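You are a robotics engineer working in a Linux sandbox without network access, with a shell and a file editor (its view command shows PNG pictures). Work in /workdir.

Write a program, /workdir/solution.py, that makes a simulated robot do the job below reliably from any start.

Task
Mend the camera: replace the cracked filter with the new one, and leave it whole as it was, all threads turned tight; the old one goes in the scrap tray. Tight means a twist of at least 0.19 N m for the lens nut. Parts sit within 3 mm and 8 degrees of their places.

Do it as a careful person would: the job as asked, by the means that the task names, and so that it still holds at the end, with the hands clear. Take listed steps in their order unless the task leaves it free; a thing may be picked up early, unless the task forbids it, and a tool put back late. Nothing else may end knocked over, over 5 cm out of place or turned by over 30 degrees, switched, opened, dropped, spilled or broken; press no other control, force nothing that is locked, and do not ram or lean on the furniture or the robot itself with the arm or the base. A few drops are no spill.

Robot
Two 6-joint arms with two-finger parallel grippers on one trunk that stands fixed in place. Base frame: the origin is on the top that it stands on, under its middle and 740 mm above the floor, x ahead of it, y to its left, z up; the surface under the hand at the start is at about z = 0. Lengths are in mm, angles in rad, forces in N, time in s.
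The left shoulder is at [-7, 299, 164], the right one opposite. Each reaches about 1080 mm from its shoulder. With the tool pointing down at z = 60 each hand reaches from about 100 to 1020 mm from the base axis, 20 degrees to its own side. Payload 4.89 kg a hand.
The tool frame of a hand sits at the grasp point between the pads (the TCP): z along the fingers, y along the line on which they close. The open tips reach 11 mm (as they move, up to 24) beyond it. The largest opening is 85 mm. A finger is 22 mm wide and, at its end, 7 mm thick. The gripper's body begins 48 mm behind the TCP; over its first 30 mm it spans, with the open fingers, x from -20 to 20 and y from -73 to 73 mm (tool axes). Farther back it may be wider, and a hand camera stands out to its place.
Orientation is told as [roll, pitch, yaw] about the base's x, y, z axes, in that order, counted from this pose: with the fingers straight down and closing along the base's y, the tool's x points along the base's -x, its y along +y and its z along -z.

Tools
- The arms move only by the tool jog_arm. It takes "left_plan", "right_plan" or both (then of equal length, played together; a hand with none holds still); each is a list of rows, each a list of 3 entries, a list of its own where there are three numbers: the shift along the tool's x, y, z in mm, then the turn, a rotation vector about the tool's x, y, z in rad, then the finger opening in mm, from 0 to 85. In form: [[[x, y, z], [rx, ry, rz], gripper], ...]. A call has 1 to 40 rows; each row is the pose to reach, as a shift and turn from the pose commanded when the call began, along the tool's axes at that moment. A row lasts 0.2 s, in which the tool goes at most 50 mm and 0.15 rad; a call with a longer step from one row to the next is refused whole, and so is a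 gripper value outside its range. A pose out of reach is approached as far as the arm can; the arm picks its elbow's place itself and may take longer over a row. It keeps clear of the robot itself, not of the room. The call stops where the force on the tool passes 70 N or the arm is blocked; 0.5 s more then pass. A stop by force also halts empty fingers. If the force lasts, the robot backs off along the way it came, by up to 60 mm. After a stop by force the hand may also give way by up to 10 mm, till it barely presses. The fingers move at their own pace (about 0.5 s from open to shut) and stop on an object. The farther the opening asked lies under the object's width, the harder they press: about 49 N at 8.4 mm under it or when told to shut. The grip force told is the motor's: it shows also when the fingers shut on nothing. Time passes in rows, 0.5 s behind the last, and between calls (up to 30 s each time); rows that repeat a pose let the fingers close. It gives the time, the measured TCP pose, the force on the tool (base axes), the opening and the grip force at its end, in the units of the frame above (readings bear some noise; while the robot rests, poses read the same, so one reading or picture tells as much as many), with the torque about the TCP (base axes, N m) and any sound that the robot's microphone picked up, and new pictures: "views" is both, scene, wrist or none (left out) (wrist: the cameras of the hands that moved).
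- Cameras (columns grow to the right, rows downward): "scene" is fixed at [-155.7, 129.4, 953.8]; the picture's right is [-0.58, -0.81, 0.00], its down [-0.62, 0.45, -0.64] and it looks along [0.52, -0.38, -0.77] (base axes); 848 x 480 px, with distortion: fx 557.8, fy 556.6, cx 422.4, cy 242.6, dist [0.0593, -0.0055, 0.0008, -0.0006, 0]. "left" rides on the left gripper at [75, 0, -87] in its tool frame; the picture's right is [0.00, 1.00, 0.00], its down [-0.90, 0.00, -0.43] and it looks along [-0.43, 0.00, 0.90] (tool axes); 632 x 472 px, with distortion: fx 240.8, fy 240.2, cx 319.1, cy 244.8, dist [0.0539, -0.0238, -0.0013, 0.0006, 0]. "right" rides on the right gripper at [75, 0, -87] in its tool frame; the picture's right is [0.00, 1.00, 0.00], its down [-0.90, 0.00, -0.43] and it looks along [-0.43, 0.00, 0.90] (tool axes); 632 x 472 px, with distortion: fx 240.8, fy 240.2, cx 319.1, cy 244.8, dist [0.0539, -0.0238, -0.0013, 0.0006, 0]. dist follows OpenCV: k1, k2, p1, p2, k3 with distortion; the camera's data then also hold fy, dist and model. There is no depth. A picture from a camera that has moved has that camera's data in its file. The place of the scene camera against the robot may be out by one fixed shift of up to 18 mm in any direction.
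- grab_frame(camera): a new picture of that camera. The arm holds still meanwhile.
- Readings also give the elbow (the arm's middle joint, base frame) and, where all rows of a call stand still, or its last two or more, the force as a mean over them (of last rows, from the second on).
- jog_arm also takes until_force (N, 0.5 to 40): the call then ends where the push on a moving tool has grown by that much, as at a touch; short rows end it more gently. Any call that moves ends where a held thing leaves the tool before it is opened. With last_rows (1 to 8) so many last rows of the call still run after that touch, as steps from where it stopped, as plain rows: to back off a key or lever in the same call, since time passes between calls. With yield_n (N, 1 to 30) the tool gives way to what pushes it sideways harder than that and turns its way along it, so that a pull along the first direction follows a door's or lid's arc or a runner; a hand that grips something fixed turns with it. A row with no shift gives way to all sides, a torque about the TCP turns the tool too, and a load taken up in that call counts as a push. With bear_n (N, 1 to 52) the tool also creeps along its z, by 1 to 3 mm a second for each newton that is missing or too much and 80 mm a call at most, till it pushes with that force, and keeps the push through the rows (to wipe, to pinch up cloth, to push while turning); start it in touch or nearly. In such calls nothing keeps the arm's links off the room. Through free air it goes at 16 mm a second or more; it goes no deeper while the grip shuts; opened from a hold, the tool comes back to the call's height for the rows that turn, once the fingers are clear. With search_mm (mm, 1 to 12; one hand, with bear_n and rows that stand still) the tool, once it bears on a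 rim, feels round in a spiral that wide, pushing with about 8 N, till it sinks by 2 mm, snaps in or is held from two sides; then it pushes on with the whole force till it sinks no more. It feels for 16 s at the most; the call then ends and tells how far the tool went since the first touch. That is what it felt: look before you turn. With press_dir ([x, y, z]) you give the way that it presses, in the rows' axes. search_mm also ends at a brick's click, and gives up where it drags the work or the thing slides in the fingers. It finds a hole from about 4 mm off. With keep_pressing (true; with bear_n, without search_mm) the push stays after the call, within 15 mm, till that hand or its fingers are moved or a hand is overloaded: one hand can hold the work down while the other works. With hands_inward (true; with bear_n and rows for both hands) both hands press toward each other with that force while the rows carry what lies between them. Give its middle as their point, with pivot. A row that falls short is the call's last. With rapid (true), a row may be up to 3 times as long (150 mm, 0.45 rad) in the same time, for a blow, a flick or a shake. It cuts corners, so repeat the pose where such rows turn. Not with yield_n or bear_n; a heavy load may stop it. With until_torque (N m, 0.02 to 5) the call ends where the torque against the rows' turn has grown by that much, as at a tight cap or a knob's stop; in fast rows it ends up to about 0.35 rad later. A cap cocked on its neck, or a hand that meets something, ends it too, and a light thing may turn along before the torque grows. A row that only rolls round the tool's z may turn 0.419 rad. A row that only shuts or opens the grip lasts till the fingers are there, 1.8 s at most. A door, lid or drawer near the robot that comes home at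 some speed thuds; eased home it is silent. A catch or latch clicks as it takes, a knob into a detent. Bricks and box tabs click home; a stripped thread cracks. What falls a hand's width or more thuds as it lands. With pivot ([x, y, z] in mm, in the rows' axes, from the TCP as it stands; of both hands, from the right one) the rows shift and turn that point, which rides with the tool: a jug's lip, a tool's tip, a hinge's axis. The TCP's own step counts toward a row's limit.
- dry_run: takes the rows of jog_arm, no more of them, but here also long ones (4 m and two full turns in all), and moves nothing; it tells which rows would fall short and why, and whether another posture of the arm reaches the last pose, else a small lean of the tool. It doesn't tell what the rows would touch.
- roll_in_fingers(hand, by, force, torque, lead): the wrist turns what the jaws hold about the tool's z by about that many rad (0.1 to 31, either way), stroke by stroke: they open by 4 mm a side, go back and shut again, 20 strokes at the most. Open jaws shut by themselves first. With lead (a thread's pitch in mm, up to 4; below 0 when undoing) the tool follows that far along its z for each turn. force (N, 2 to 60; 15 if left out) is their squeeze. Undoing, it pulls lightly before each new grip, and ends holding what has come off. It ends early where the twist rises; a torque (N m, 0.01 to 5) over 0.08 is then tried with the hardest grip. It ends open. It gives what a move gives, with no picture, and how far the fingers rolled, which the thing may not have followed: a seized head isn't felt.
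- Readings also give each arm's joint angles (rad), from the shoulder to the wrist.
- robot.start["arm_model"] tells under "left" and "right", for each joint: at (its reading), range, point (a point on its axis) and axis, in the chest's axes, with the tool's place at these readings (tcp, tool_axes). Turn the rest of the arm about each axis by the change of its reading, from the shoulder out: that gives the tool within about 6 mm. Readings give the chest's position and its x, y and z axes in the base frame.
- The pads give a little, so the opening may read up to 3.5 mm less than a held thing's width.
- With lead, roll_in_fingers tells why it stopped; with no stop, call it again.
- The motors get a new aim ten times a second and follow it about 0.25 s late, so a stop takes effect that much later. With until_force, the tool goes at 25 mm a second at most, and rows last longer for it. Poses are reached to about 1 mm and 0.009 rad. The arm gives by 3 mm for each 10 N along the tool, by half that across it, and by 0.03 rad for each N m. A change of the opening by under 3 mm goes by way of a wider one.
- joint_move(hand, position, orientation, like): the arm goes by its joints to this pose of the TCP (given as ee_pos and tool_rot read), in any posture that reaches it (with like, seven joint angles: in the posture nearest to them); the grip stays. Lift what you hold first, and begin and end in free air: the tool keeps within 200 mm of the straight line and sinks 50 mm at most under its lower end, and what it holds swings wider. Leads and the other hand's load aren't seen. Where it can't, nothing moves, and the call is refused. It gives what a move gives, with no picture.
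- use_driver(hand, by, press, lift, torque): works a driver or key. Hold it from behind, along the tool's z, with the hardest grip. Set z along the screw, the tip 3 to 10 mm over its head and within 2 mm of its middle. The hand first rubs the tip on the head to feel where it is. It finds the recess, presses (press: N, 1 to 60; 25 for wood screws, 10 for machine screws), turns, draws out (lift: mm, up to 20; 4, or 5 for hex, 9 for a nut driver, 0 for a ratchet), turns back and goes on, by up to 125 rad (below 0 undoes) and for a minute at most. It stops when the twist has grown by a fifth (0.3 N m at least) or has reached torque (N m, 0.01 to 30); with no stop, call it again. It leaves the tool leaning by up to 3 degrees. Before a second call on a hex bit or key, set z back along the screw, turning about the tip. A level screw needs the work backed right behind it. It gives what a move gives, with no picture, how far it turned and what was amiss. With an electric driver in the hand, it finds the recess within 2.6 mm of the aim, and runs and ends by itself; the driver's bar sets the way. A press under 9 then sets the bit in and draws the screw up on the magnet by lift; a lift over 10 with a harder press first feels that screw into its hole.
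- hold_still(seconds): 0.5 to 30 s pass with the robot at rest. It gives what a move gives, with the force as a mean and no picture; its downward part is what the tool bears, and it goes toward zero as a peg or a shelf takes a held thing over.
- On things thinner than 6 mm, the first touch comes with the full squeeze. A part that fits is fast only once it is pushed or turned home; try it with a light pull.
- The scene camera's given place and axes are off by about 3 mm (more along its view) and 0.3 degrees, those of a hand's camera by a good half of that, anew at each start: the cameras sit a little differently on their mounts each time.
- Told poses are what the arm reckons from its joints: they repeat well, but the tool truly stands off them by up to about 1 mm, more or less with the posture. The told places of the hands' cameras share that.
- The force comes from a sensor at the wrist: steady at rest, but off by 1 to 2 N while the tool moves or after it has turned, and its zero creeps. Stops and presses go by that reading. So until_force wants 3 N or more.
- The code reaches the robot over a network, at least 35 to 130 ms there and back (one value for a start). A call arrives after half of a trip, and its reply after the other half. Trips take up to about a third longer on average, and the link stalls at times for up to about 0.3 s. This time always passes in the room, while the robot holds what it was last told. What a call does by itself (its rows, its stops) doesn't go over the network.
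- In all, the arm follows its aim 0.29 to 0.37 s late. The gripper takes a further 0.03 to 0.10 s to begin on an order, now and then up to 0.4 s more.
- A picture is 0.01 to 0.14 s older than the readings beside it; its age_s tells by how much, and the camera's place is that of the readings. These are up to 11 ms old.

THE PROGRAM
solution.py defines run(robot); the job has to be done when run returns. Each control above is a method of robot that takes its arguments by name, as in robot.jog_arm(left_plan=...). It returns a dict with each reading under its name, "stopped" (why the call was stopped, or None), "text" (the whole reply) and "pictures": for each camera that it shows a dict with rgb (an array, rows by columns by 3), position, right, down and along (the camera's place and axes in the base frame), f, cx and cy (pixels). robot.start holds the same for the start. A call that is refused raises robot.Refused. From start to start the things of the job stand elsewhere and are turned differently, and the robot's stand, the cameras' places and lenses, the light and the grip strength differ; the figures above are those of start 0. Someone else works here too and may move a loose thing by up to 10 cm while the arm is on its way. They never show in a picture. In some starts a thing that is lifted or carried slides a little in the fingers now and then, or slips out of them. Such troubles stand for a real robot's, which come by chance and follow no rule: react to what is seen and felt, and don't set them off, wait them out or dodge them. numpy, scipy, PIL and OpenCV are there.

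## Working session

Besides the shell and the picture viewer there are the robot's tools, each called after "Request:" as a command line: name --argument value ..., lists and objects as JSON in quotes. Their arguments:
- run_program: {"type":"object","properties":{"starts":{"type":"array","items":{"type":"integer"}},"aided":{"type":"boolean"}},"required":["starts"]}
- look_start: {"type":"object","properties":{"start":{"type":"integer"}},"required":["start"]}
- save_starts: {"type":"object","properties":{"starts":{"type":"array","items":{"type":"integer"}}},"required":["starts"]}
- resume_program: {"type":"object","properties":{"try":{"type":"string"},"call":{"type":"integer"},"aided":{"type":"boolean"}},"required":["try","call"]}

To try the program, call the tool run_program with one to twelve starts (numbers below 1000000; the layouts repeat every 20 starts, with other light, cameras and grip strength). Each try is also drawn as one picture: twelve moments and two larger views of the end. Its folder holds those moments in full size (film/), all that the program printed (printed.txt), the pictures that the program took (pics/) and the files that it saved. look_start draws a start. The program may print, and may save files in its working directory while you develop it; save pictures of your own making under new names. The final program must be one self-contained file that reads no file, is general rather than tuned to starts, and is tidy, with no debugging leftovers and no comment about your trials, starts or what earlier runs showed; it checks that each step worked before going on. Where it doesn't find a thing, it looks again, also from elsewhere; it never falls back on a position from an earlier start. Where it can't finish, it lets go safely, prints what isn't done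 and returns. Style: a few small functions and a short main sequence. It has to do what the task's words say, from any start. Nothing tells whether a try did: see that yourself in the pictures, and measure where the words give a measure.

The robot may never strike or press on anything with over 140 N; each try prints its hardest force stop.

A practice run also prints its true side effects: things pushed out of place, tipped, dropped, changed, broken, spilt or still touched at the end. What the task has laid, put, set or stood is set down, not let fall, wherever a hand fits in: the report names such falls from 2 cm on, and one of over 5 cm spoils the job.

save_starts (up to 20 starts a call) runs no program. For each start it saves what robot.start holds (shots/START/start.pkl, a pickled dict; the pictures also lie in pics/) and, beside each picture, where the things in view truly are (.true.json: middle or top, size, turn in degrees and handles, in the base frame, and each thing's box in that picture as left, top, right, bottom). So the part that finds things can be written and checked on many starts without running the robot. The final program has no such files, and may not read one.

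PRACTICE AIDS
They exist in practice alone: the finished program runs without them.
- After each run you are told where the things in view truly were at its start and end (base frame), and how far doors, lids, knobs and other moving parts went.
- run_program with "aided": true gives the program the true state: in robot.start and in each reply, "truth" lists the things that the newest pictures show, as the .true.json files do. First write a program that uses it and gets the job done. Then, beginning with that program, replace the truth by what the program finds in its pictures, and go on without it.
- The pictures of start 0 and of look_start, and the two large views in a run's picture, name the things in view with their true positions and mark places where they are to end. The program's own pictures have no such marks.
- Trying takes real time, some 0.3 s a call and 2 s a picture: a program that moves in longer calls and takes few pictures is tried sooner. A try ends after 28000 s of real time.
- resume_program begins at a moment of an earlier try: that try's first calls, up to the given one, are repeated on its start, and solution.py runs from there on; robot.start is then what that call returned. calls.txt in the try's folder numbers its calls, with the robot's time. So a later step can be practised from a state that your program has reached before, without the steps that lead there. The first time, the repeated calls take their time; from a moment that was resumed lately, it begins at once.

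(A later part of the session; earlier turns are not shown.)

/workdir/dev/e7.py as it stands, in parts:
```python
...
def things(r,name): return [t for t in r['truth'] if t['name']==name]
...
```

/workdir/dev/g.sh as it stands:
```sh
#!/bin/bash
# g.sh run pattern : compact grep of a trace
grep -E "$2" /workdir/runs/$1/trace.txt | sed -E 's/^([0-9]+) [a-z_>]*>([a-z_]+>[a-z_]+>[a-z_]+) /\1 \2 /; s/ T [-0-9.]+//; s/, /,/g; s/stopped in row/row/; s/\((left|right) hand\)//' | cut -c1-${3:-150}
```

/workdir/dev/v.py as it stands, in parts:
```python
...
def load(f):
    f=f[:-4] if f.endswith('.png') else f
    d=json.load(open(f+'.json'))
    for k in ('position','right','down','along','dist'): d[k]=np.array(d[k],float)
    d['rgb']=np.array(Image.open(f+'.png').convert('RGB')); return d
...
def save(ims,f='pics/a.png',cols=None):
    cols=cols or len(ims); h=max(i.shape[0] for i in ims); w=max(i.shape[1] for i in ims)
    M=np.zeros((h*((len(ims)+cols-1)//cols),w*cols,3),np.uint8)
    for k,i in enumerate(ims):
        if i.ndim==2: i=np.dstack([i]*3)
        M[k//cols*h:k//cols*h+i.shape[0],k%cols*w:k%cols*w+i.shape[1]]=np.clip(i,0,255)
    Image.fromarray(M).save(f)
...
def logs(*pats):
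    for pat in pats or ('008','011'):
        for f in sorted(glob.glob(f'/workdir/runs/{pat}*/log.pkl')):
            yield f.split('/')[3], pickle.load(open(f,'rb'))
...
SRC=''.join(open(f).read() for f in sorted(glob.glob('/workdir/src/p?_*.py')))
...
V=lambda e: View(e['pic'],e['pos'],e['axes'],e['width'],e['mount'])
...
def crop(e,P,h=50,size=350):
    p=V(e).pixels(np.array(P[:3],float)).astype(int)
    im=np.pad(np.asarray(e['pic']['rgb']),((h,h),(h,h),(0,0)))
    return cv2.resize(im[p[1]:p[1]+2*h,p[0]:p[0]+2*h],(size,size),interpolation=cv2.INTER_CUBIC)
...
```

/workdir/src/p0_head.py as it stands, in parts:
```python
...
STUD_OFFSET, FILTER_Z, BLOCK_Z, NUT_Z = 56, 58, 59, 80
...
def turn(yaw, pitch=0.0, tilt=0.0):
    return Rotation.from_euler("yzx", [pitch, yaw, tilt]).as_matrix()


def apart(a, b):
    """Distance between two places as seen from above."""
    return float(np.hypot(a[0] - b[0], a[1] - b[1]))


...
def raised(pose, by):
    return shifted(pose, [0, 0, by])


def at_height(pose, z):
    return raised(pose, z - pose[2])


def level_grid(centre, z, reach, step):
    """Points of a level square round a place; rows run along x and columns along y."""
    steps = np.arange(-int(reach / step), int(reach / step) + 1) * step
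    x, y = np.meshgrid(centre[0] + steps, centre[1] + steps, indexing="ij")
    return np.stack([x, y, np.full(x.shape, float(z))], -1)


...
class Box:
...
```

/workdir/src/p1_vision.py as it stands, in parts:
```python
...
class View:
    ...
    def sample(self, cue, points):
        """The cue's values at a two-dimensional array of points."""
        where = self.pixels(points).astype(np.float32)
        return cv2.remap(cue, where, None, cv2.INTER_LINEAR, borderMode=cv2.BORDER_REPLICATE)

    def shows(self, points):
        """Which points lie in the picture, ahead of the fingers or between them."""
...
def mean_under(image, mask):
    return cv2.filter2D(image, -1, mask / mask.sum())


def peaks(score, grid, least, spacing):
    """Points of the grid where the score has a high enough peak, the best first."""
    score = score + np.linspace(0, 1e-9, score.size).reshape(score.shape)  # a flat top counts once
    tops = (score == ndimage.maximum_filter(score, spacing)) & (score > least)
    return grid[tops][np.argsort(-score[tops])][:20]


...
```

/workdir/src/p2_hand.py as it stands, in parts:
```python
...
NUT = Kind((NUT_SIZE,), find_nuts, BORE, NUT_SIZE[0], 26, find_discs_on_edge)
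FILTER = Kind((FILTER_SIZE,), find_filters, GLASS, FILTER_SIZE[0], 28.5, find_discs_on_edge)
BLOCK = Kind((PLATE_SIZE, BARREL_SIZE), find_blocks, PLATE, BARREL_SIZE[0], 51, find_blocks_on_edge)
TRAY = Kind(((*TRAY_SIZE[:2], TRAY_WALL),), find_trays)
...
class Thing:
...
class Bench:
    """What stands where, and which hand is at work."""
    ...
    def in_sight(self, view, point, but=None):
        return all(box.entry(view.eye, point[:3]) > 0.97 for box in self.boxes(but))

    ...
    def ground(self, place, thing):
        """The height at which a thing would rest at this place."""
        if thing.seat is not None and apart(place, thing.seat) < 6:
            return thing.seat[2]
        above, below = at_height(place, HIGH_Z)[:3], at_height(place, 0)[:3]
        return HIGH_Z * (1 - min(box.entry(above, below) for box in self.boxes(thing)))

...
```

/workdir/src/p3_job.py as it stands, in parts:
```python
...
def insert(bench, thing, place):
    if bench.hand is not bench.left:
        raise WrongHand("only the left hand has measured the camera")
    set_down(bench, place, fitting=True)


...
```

```bash
cd /workdir && grep -B2 "passed its\|blocked" runs/029_start3/trace.txt | sed -E 's/, /,/g' | cut -c1-190; echo; dev/g.sh 029_start15 "." 170 | awk '/DROP lb/,0' | grep -v "DRY" | head -16;  dev/g.sh 029_start15 "." 170 | grep -B7 "DROP lb"; echo; dev/g.sh 029_start15 "right_disc|DROP rn" 150; echo;  dev/g.sh 029_start13 "." 170 | awk '/DROP ln/,0' | grep -v "DRY" | head -14; dev/g.sh 029_start18 "right_block>creep|DROP lb" 150
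```

```text
139 _run>take>look_around>look>look>stay l 369.8 [-9.1,151.4,248.6] [-0.007,-0.525] F [1.3,0.2,-1.4] T -0.05 w 40.5 0.0    PIC35 
141 _run>take>put_right>right_disc>travel>go l 374.0 [432.9,349.8,248.8] [0.004,-0.527] F [0.6,0.0,-1.2] T -0.04 w 40.5 0.1     
142 _run>take>put_right>right_disc>travel>go l 375.5 [433.4,350.4,145.9] [0.007,-0.526] F [1.0,-0.2,-1.0] T -0.03 w 40.5 0.1   stopped in row 5 (left hand): the force on the tool passed its 
--
196 _run>let_go l 451.2 [432.7,350.5,250.0] [-0.002,-1.044] F [-0.2,0.1,-1.2] T -0.03 w 40.0 0.1     
198 _run>take>look_around>travel>go l 455.5 [432.0,350.8,249.3] [0.001,1.051] F [4.6,0.4,-3.7] T -0.14 w 40.0 0.1     
199 _run>take>look_around>travel>go l 457.1 [432.2,350.7,147.6] [0.005,1.05] F [4.3,-0.1,-0.7] T -0.12 w 40.0 0.1   stopped in row 4 (left hand): the force on the tool passed its limit a  

DROP lb []
STEP lens block drop after call 419
421 look_around>travel>go l 951.3 [134.4,-110.0,247.8] [-0.007,0.0] F [-0.4,-0.1,0.9] w 50.2 0.2     
422 look>look>stay l 952.2 [134.4,-110.0,248.0] [-0.007,0.0] F [-0.3,-0.4,0.4] w 50.2 0.1    PIC92 
424 look_around>travel>go l 954.7 [134.2,-109.8,300.0] [0.004,0.0] F [-0.2,-0.3,0.0] w 50.2 0.2     
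425 look>look>stay l 955.6 [134.3,-109.9,299.9] [0.004,0.0] F [-0.2,-0.4,0.2] w 50.2 0.1    PIC93 
427 look_around>travel>go l 957.8 [120.0,-150.5,299.5] [0.002,0.0] F [0.0,0.0,-0.1] w 50.2 0.0     
428 look_around>travel>go l 959.1 [120.3,-149.7,250.7] [-0.004,0.0] F [0.3,-0.1,-0.1] w 50.2 0.0     
429 look>look>stay l 960.0 [120.3,-149.6,250.8] [-0.004,0.0] F [0.6,0.2,0.1] w 50.2 0.1    PIC94 
431 look_around>travel>go l 963.1 [118.7,-0.1,250.8] [-0.003,0.0] F [-0.1,-0.3,-0.2] w 50.2 0.0     
432 look>look>stay l 964.0 [118.7,-0.3,250.8] [-0.003,0.0] F [-0.2,0.0,0.2] w 50.2 0.1    PIC95 
434 look_around>travel>go l 967.5 [250.8,-149.8,249.9] [0.005,0.0] F [-0.4,0.1,-0.3] w 50.2 0.1     
435 look>look>stay l 968.4 [250.5,-149.6,250.0] [0.005,0.0] F [-0.2,-0.1,-0.3] w 50.2 0.1    PIC96 
437 approach>travel>go l 971.7 [274.9,28.3,250.3] [0.0,0.052] F [0.0,-0.4,0.4] w 50.2 0.1     
438 approach>travel>go l 973.5 [275.9,27.8,103.7] [0.0,0.052] F [0.1,0.2,0.3] w 50.2 0.0     
439 look>look>stay l 974.4 [275.9,27.8,103.8] [0.0,0.052] F [0.5,0.3,-0.2] w 50.2 0.1    PIC97 
413 pick>lift>go l 941.0 [229.7,35.2,133.9] [0.007,0.009] F [-0.4,0.2,-1.8] w 36.0 39.6     
414 drop>travel>go l 942.5 [229.3,35.3,188.8] [-0.002,0.009] F [0.0,-0.3,-2.0] w 36.0 40.3     
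415 drop>travel>go l 943.5 [229.2,35.8,144.2] [-0.002,0.0] F [0.2,0.2,-1.6] w 36.0 40.6     
416 _run>drop>go l 945.3 [229.6,35.9,189.6] [-0.002,0.0] F [0.0,0.1,-2.0] w 36.0 39.9     
417 _run>drop l 947.4 [133.8,-109.4,189.0] [0.003,0.0] F [0.0,0.2,-0.1] w 41.9 0.0     
418 _run>drop>go l 948.9 [133.9,-109.1,300.2] [0.003,0.0] F [0.0,0.3,0.0] w 52.1 0.0     
419 look>look>stay l 949.8 [133.9,-109.1,300.1] [0.003,0.0] F [-0.1,0.5,0.1] w 52.1 0.1    PIC91 
DROP lb []

DROP rn [(0,-24,-135,8)]
DROP rn [(90,-18,-243,13)]
334 right_disc>travel>go l 784.3 [142.3,96.1,250.9] [-0.003,3.134] F [0.2,-3.1,-0.2] w 40.3 0.1     
335 right_disc>travel>go l 786.0 [140.2,94.7,71.7] [0.0,-3.138] F [-0.7,-3.6,-0.1] w 40.3 0.2     
336 right_disc>set_fingers>stay l 787.1 [140.2,94.7,71.6] [0.0,-3.138] F [-0.2,-3.5,-0.4] w 50.5 0.0     
337 right_disc>creep>go l 790.0 [140.9,94.9,26.0] [0.0,-3.138] F [-0.1,0.5,-0.3] w 50.5 0.1     
338 right_disc>set_fingers>stay l 791.4 [140.9,94.9,26.0] [0.0,-3.138] F [0.1,0.7,-0.3] w 9.2 0.0     
339 right_disc>set_fingers>stay l 792.6 [140.9,94.9,26.0] [0.0,-3.138] F [-0.2,0.6,-0.2] w 50.5 0.1     
340 right_disc>creep>go l 795.2 [140.1,94.9,26.2] [0.002,-2.112] F [0.6,0.6,0.2] w 50.5 0.1   row 10 : the force on the tool changed by as muc  

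DROP ln [(0,0,56,94)]
STEP left nut drop after call 60
62 look_around>travel>go l 256.1 [231.0,41.8,299.6] [0.004,0.002] F [-1.3,0.4,-2.2] w 40.3 0.1     
63 look_around>travel>go l 257.3 [230.1,41.3,216.2] [0.004,0.004] F [-0.2,0.4,-2.0] w 40.3 0.0     
64 look>look>stay l 258.2 [230.2,41.3,216.3] [0.004,0.004] F [-0.2,0.5,-2.0] w 40.3 0.1    PIC15 
65 unscrew>travel>go l 261.7 [230.9,40.8,216.1] [0.002,-1.571] F [-1.6,0.6,-4.8] w 40.3 0.1     
66 unscrew>travel>go l 263.0 [229.0,41.0,151.3] [0.002,-1.571] F [-1.1,0.3,-4.7] w 40.3 0.1     
67 unscrew>creep>go l 265.9 [230.4,40.6,106.2] [-0.007,-1.562] F [-0.8,0.0,0.4] w 40.3 0.1     
68 take>unscrew>roll l 337.1 [230.2,40.8,108.4] [-0.002,1.667] F [1.1,-0.2,4.9] w 37.4 0.1 -15.882    
69 take>unscrew>go l 342.9 [229.9,40.5,108.2] [-0.002,-1.564] F [-0.8,0.2,0.5] w 40.3 0.1     
70 take>unscrew>roll l 382.9 [230.0,40.6,114.4] [0.0,1.719] F [0.7,0.8,4.9] w 25.2 48.0 -9.599  it has come off its thread and is still held  
71 hold>set_fingers>stay l 383.8 [230.0,40.6,114.4] [0.0,1.719] F [0.7,0.9,4.9] w 25.2 47.9     
   hang [  0.   0. -26.   0.]
72 unscrew>lift>go l 386.2 [229.9,40.6,138.9] [0.002,1.719] F [0.0,-0.2,-0.9] w 17.3 0.0   row 6 : the held thing left the tool; the comman  
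DROP lb [(102,116,9,24)]
351 right_block>creep>go l 883.7 [434.3,53.0,28.9] [0.0,-0.375] F [0.4,-0.3,-0.3] w 49.6 0.1     
DROP lb [(102,-171,61,24)]
442 right_block>creep>go l 1051.1 [153.0,79.9,45.5] [0.004,0.778] F [-0.3,0.7,-1.3] w 50.4 0.1   row 13 : the force on the tool changed by as muc  
475 right_block>creep>go l 1107.2 [148.4,83.1,28.2] [0.0,0.77] F [-0.1,-0.3,-0.4] w 50.4 0.1     
DROP lb [(0,-174,94,30)]
DROP lb [(0,123,46,30)]
```

```bash
cd /workdir && cat > dev/t11.py <<'E'
import sys; sys.path.insert(0,'dev')
from v import *; exec(SRC)
import re
def lastdrop(name,pat):
    n=0
    for l in open(f'runs/{name}/trace.txt'):
        m=re.match(r'(\d+) ',l)
        if m: n=int(m[1])
        if pat in l: return n
CASES=[('029_start13',[214,34,93],72),('029_start16',[311,121,93],lastdrop('029_start16','(90,-19')),('029_start12',[235,65,21],lastdrop('029_start12','(90,5')),('029_start15',[212,-208,13],lastdrop('029_start15','(90,-18'))]
if __name__=='__main__':
  ims=[]
  for name,P,n in CASES+[('029_start15',[275,28,30],419)]:
    for _,L in logs(name):
        es=[e for e in L if e['n']>n and V(e).shows(np.array([[P]],float))[0,0]][:6]
        ims+=[crop(e,P,40 if n!=419 else 110,220) for e in es]
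  save(ims,cols=6)
E
python3 dev/t11.py
```

```text
(no output)
```

View /workdir/pics/a.png

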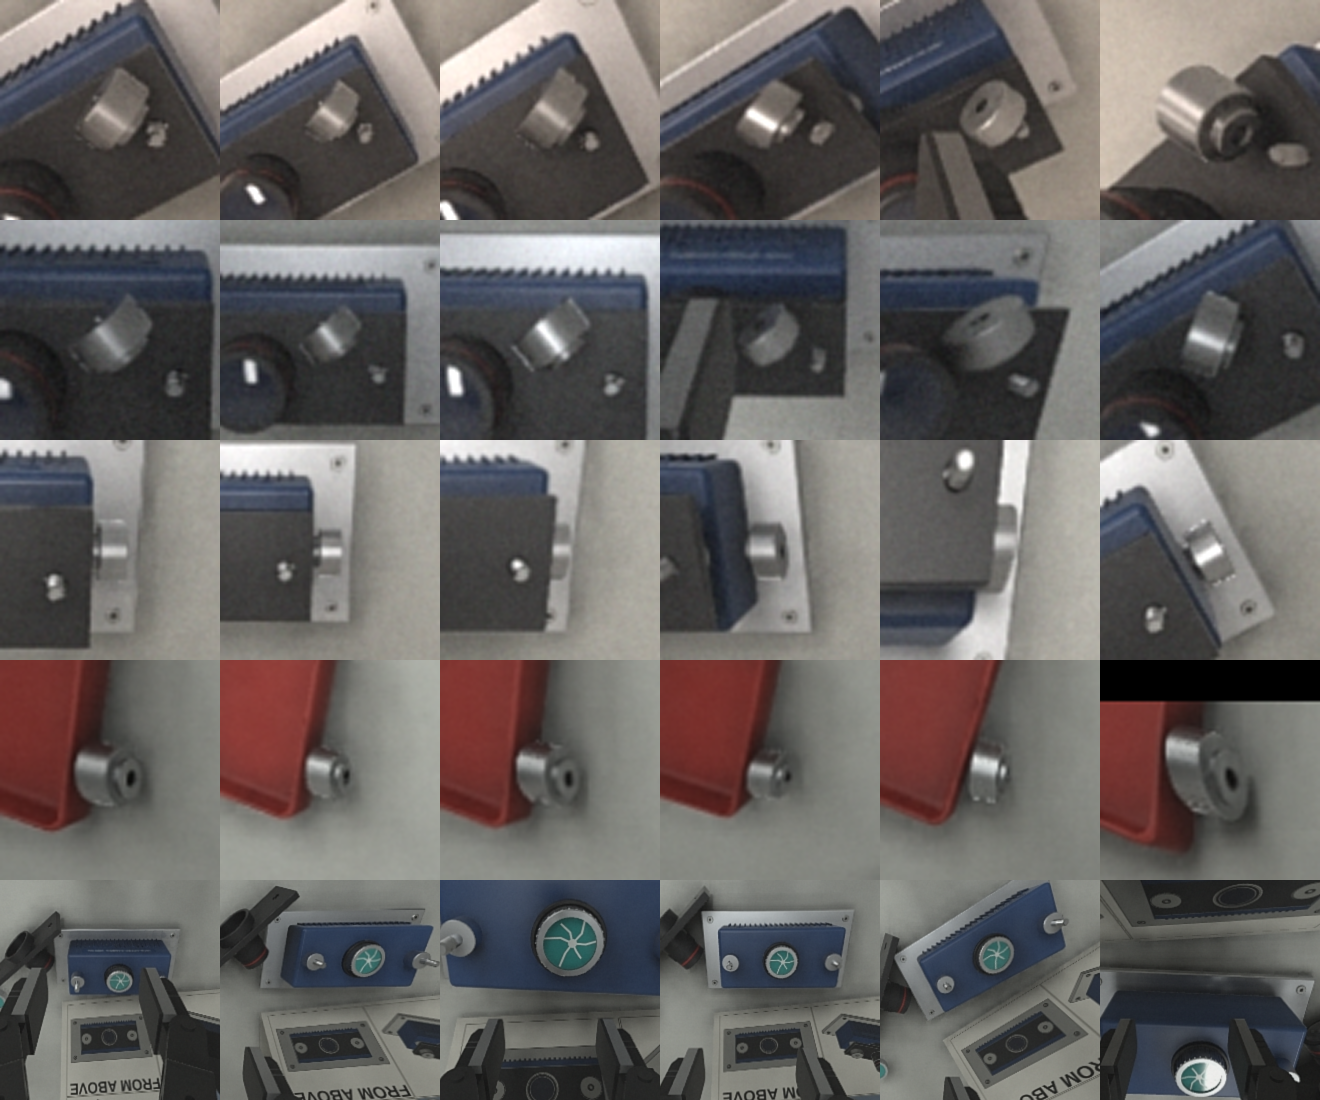

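```bash
cd /workdir && dev/g.sh 029_start15 "." 150 | awk '/PIC97/,0' | grep -v "DRY\|look_around" | head -14; cat > dev/t12.py <<'E'
import sys; sys.path.insert(0,'dev')
from v import *; exec(SRC)
# collect views with a disc on its rim, by truth or by later righting
for name,L in logs('01[4-9]','02[0-9]'):
    seen={}
    for i,e in enumerate(L):
        for t in e.get('truth') or []:
            if t['name'] in('lens nut','new filter','cracked filter') and 60<t['tilt']<120 and t['centre'][2]>0:
                seen.setdefault((t['name'],*np.round(t['centre']).astype(int).tolist()),[]).append(i)
    for k,v in seen.items():
        if len(v)>=3: print(name,k,len(v),v[0],v[-1])
E
python3 dev/t12.py; grep -l "right_disc" runs/*/trace.txt
```

```text
439 look>look>stay l 974.4 [275.9,27.8,103.8] [0.0,0.052] F [0.5,0.3,-0.2] w 50.2 0.1    PIC97 
443 look>look>stay l 978.7 [249.3,0.2,250.1] [-0.007,-0.001] F [0.2,-0.3,-0.1] w 50.2 0.0    PIC98 
445 right_block>travel>go l 983.9 [228.5,-79.1,249.9] [0.004,0.785] F [0.1,1.8,0.5] w 50.2 0.0     
446 right_block>travel>go l 985.7 [228.8,-79.0,96.1] [0.003,0.785] F [0.3,2.2,0.8] w 50.2 0.0     
447 right_block>creep>go l 989.3 [229.1,-79.5,34.0] [-0.001,0.785] F [0.0,-0.5,1.1] w 50.2 0.0   row 15 : the force on the tool changed by as muc  
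448 _run>let_go l 991.2 [228.8,-79.5,249.8] [-0.002,0.786] F [-0.2,-0.5,-0.2] w 50.2 0.1     
451 look>look>stay l 995.2 [228.6,-79.6,249.3] [-0.002,-0.523] F [-0.5,-3.9,-0.9] w 50.2 0.0    PIC99 
453 approach>travel>go l 1001.2 [273.4,49.8,250.1] [-0.003,-3.096] F [-0.9,-7.5,-2.0] w 50.2 0.1     
454 approach>travel>go l 1003.0 [273.6,49.6,104.4] [-0.002,-3.094] F [-0.1,-7.4,-1.5] w 50.2 0.1     
455 look>look>stay l 1003.9 [273.5,49.5,104.4] [0.004,-3.095] F [-0.8,-7.6,-1.8] w 50.2 0.1    PIC100 
459 look>look>stay l 1011.8 [228.3,-79.7,300.6] [-0.002,-0.527] F [-0.1,-3.5,-1.2] w 50.2 0.0    PIC101 
461 approach>travel>go l 1017.9 [274.7,48.6,299.9] [-0.005,-3.091] F [-0.9,-7.5,-1.9] w 50.2 0.1     
462 approach>travel>go l 1019.8 [274.3,49.4,104.1] [0.0,-3.099] F [-1.1,-7.4,-1.2] w 50.2 0.0     
463 look>look>stay l 1020.7 [274.3,49.5,104.2] [0.0,-3.099] F [-1.6,-7.8,-1.2] w 50.2 0.0    PIC102 
014_start0 ('lens nut', 367, 290, 13) 3 44 46
022_start9 ('new filter', 381, 169, 17) 47 17 63
022_start9 ('lens nut', 382, 170, 46) 23 41 63
022_start9 ('new filter', 652, 186, 17) 18 64 81
022_start9 ('lens nut', 379, 170, 13) 8 64 71
022_start9 ('lens nut', 380, 170, 12) 10 72 81
023_start0 ('new filter', 371, 120, 17) 23 17 39
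023_start0 ('lens nut', 380, 119, 12) 24 47 70
023_start0 ('lens nut', 380, 134, 12) 22 71 92
023_start0 ('lens nut', 381, 145, 12) 23 93 115
023_start9 ('new filter', 369, 174, 17) 23 17 39
023_start9 ('lens nut', 374, 170, 13) 27 47 73
023_start9 ('lens nut', 377, 187, 12) 27 74 100
023_start9 ('lens nut', 377, 206, 12) 23 101 123
024_start0 ('new filter', 374, 120, 17) 9 17 25
024_start0 ('lens nut', 378, 119, 13) 10 33 42
024_start0 ('lens nut', 382, 119, 13) 9 50 58
024_start9 ('new filter', 369, 172, 17) 9 17 25
024_start9 ('lens nut', 375, 170, 13) 11 33 43
024_start9 ('lens nut', 378, 170, 12) 10 52 61
025_start9 ('lens nut', 344, 181, 12) 10 18 27
029_start12 ('lens nut', 235, 64, 21) 65 18 82
029_start13 ('lens nut', 214, 34, 93) 56 16 71
029_start15 ('lens nut', 212, -208, 13) 51 36 86
029_start16 ('lens nut', 312, 121, 93) 63 45 107
029_start20 ('lens nut', 681, -415, 13) 62 34 95
029_start9 ('lens nut', 107, -57, 13) 7 18 24
runs/025_start9/trace.txt
runs/029_start15/trace.txt
runs/029_start3/trace.txt
runs/029_start9/trace.txt
```

```bash
cd /workdir && cat > dev/t13.py <<'E'
import sys,time; sys.path.insert(0,'dev')
from v import *; exec(SRC)
class R: start=pickle.load(open(glob.glob('shots/*/start.pkl')[0],'rb'))
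def bench_for(name,e):
    S=pickle.load(open(f'runs/{name}/states.pkl','rb'))[0]; b=Bench(R); b.camera=S['camera']; b.fixed=[Box(*x) for x in S['fixed']]; b.bare_table=S['bare']
    for k,p in e['things'].items(): b.things[k]=Thing(NUT if 'nut' in k else BLOCK if 'block' in k else TRAY if 'tray' in k else FILTER,p,S['things'][k][1],'cracked' in k)
    return b
CASES=[('023_start0','new filter',(371,120,17),17),('023_start0','left nut',(380,119,12),47),('023_start9','new filter',(369,174,17),17),('023_start9','left nut',(374,170,13),47),
('024_start0','new filter',(374,120,17),17),('024_start0','left nut',(378,119,13),33),('024_start0','right nut',(382,119,13),50),('024_start9','right nut',(378,170,12),52),('025_start9','right nut',(344,181,12),18),
('029_start12','left nut',(235,64,21),19),('029_start13','left nut',(214,34,93),16),('029_start15','right nut',(212,-208,13),37),('029_start16','left nut',(312,121,93),46),('029_start9','left nut',(107,-57,13),19)]
def cases():
    for name,key,P,i in CASES:
        L=next(logs(name))[1]; b=bench_for(name,L[i+1])
        yield name,b,b.things[key],np.array(P,float),[V(e) for e in L[i:i+9]]
def score_map(view,centre,z,reach,size):
    grid=level_grid(centre,z,reach,1.0)
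    g=np.log(view.sample(view.grey,grid))
    gx,gy=np.gradient(cv2.GaussianBlur(g,(0,0),0.7))
    kernel=level_grid((0,0),0,22,1.0); out=[]
    for yaw in np.radians(np.arange(0,180,10)):
        c,s=np.cos(yaw),np.sin(yaw); u,v,_=np.moveaxis(kernel@turn(yaw),-1,0)
        gu,gv=np.abs(c*gx+s*gy),np.abs(c*gy-s*gx)
        sides=[]
        for a,bb,ha,hb,ga,gb in((u,v,size[0]/2,size[1]/2,gu,gv),(v,u,size[1]/2,size[0]/2,gv,gu)):
            e=cv2.dilate(np.minimum(ga,.05).astype(np.float32),None)
            sides+=[mean_under(e,(abs(a-k*ha)<.7)&(abs(bb)<hb-1)) for k in (1,-1)]
        inner=mean_under(np.minimum(gu,.1).astype(np.float32),(abs(u)<size[0]/2-3)&(abs(v)<size[1]/2-3))
        out.append((np.min(sides,0)+np.mean(sides,0))/2-inner)
    return np.array(out)*view.shows(grid)/.05,grid
if __name__=='__main__':
  ims=[]
  for name,b,thing,P,views in cases():
    size=(11,26) if thing.kind is NUT else (14,34); z=P[2]+size[1]*.25
    ang=[np.degrees(np.arctan2(apart(v.eye,P),v.eye[2]-z)) if v.shows(P[None,None])[0,0] else 99 for v in views]
    o=[]
    for j in np.argsort(ang)[:3]:
        s,g=score_map(views[j],P,z,30,size); k=np.unravel_index(s.argmax(),s.shape)
        o.append((int(ang[j]),round(float(s.max()),2),int(k[0])*10,int(k[1])-30,int(k[2])-30))
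        im=views[j].sample(np.asarray(views[j].lens['rgb']),level_grid(P,z,30,.4)); ims.append(im)
    print(name,o)
  save(ims,cols=9)
E
python3 dev/t13.py
```

```text
023_start0 [(6, 0.62, 80, 0, -1), (20, 0.57, 80, -2, -2), (21, 0.48, 70, 2, 0)]
023_start0 [(6, 0.83, 90, 0, 1), (21, 0.7, 90, -1, 0), (26, 0.75, 90, -1, 1)]
023_start9 [(5, 0.74, 60, 2, -2), (19, 0.58, 60, -2, 0), (21, 0.71, 50, -3, -1)]
023_start9 [(5, 0.76, 80, -1, 2), (20, 0.8, 80, -2, 1), (22, 0.82, 80, 0, 0)]
024_start0 [(6, 0.66, 80, 0, -1), (20, 0.56, 80, -2, -1), (21, 0.49, 90, 27, -7)]
024_start0 [(6, 0.84, 80, 0, 1), (21, 0.7, 80, 0, 0), (26, 0.7, 80, -1, 1)]
024_start0 [(7, 0.83, 80, 0, 1), (21, 0.59, 60, 9, -1), (21, 0.73, 80, 0, -1)]
024_start9 [(5, 0.82, 70, -1, 1), (20, 0.74, 70, -2, 1), (22, 0.9, 70, -1, 0)]
025_start9 [(5, 0.81, 70, 1, 1), (20, 0.89, 70, 0, -1), (20, 0.78, 70, 0, 0)]
029_start12 [(10, 0.88, 90, -1, 1), (11, 0.85, 90, -2, 0), (12, 0.85, 90, -1, 1)]
029_start13 [(7, 0.81, 20, -3, 6), (13, 0.88, 20, -1, 1), (18, 0.87, 20, -2, 2)]
029_start15 [(12, 0.76, 80, 1, -2), (25, 0.51, 80, 26, -30), (27, 0.76, 80, -1, -3)]
029_start16 [(11, 0.87, 40, -2, 2), (11, 0.78, 40, -2, 1), (14, 0.81, 40, -2, 0)]
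029_start9 [(9, 0.77, 150, 1, 3), (19, 0.54, 100, -29, 30), (20, 0.86, 150, -1, 2)]
```

View /workdir/pics/a.png

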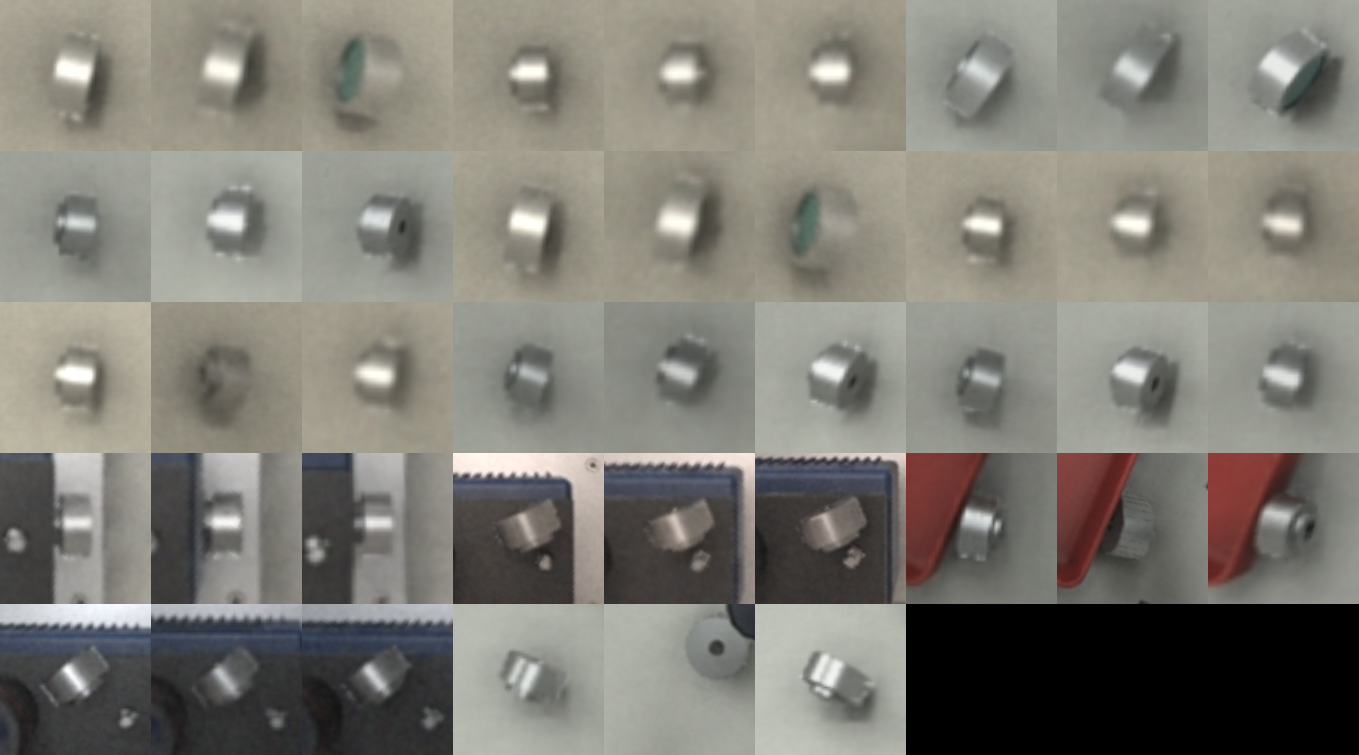

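```bash
cd /workdir && cat > dev/t14.py <<'E'
from t13 import *
def find_rims(view, around, reach, size):
    grid = level_grid(view.eye, around[2] + 0.75 * size[1], (view.eye[2] - around[2]) / 2, 1.0)
    lg=np.log(view.sample(view.grey, grid))
    slopes = np.stack(np.gradient(lg) + (0 * lg,), -1)
    yaws, scores = np.radians(np.arange(-90, 90, 10)), []
    for yaw in yaws:
        along, across, _ = np.moveaxis(np.abs(slopes @ turn(yaw)) / 0.05, -1, 0)
        x, y, _ = np.moveaxis(level_grid((0, 0), 0, 22, 1.0) @ turn(yaw), -1, 0)
        sides = [mean_under(cv2.dilate(np.minimum(edge, 1), None), (abs(a - k * ha) < 0.7) & (abs(b) < hb - 1))
                 for edge, a, b, ha, hb in ((along, x, y, size[0] / 2, size[1] / 2), (across, y, x, size[1] / 2, size[0] / 2)) for k in (1, -1)]
        inside=(abs(x) < size[0] / 2 - 3) & (abs(y) < size[1] / 2 - 3)
        sides.append(mean_under(np.minimum(across*1.5,1),inside))
        scores.append((np.min(sides, 0) + np.mean(sides, 0)) / 2 - mean_under(np.minimum(along, 2), inside))
    shown=view.shows(grid); grid[..., 2] = yaws[np.argmax(scores, 0)]; sc=np.max(scores, 0)*shown
    g=np.dstack([grid,sc])
    return [np.array([x, y, around[2], yaw,s]) for x, y, yaw,s in peaks(sc, g, 0.55, 25)]
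for name,b,thing,P,views in cases():
    size=(11,26) if thing.kind is NUT else (14,34); seen=[]; t=time.time()
    for v in views:
        for level in (0,FILTER_Z,NUT_Z):
            for r in find_rims(v,at_height(thing.pose,level),0,size):
                g=b.ground(r[:4],thing)
                if abs(g-level)<10 and b.in_sight(v,raised(r[:4],25),thing): seen.append(r)
    out=[]
    while seen and len(out)<4:
        al=max(([o for o in seen if apart(o,p)<8] for p in seen),key=len); c=np.median(al,0)
        out.append(('T' if apart(c,P)<8 else tuple((c[:3]-b.camera[:3]).astype(int).tolist()),len(al),round(float(c[4]),2))); seen=[o for o in seen if apart(o,c)>=10 and not any(o is a for a in al)]
    print(name,round(time.time()-t),out)
E
python3 dev/t14.py
```

```text
023_start0 17 [('T', 3, 0.66), ((84, 194, 0), 1, 0.57)]
023_start0 18 [('T', 3, 0.78), ((61, -87, 0), 1, 0.56), ((21, -59, 79), 1, 0.58)]
023_start9 18 [('T', 5, 0.67)]
023_start9 16 [('T', 6, 0.77), ((-23, -48, 80), 1, 0.56)]
024_start0 18 [('T', 3, 0.61), ((84, 186, 0), 1, 0.6)]
024_start0 16 [('T', 3, 0.75)]
024_start0 17 [('T', 3, 0.78), ((110, 195, 0), 1, 0.55), ((111, 182, 0), 1, 0.56)]
024_start9 17 [('T', 5, 0.77), ((-17, -54, 80), 1, 0.6)]
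025_start9 16 [('T', 5, 0.78)]
029_start12 19 [('T', 6, 0.76), ((27, 82, 0), 2, 0.6), ((38, 64, 0), 1, 0.59), ((20, 3, 80), 1, 0.62)]
029_start13 19 [('T', 3, 0.72), ((39, -55, 0), 1, 0.6), ((38, 56, 0), 1, 0.56), ((19, 9, 79), 1, 0.61)]
029_start15 18 [('T', 2, 0.64), ((38, 65, 0), 1, 0.56), ((22, 3, 80), 1, 0.6)]
029_start16 19 [('T', 7, 0.75), ((-25, -64, 79), 1, 0.57)]
029_start9 15 [('T', 2, 0.69)]
```

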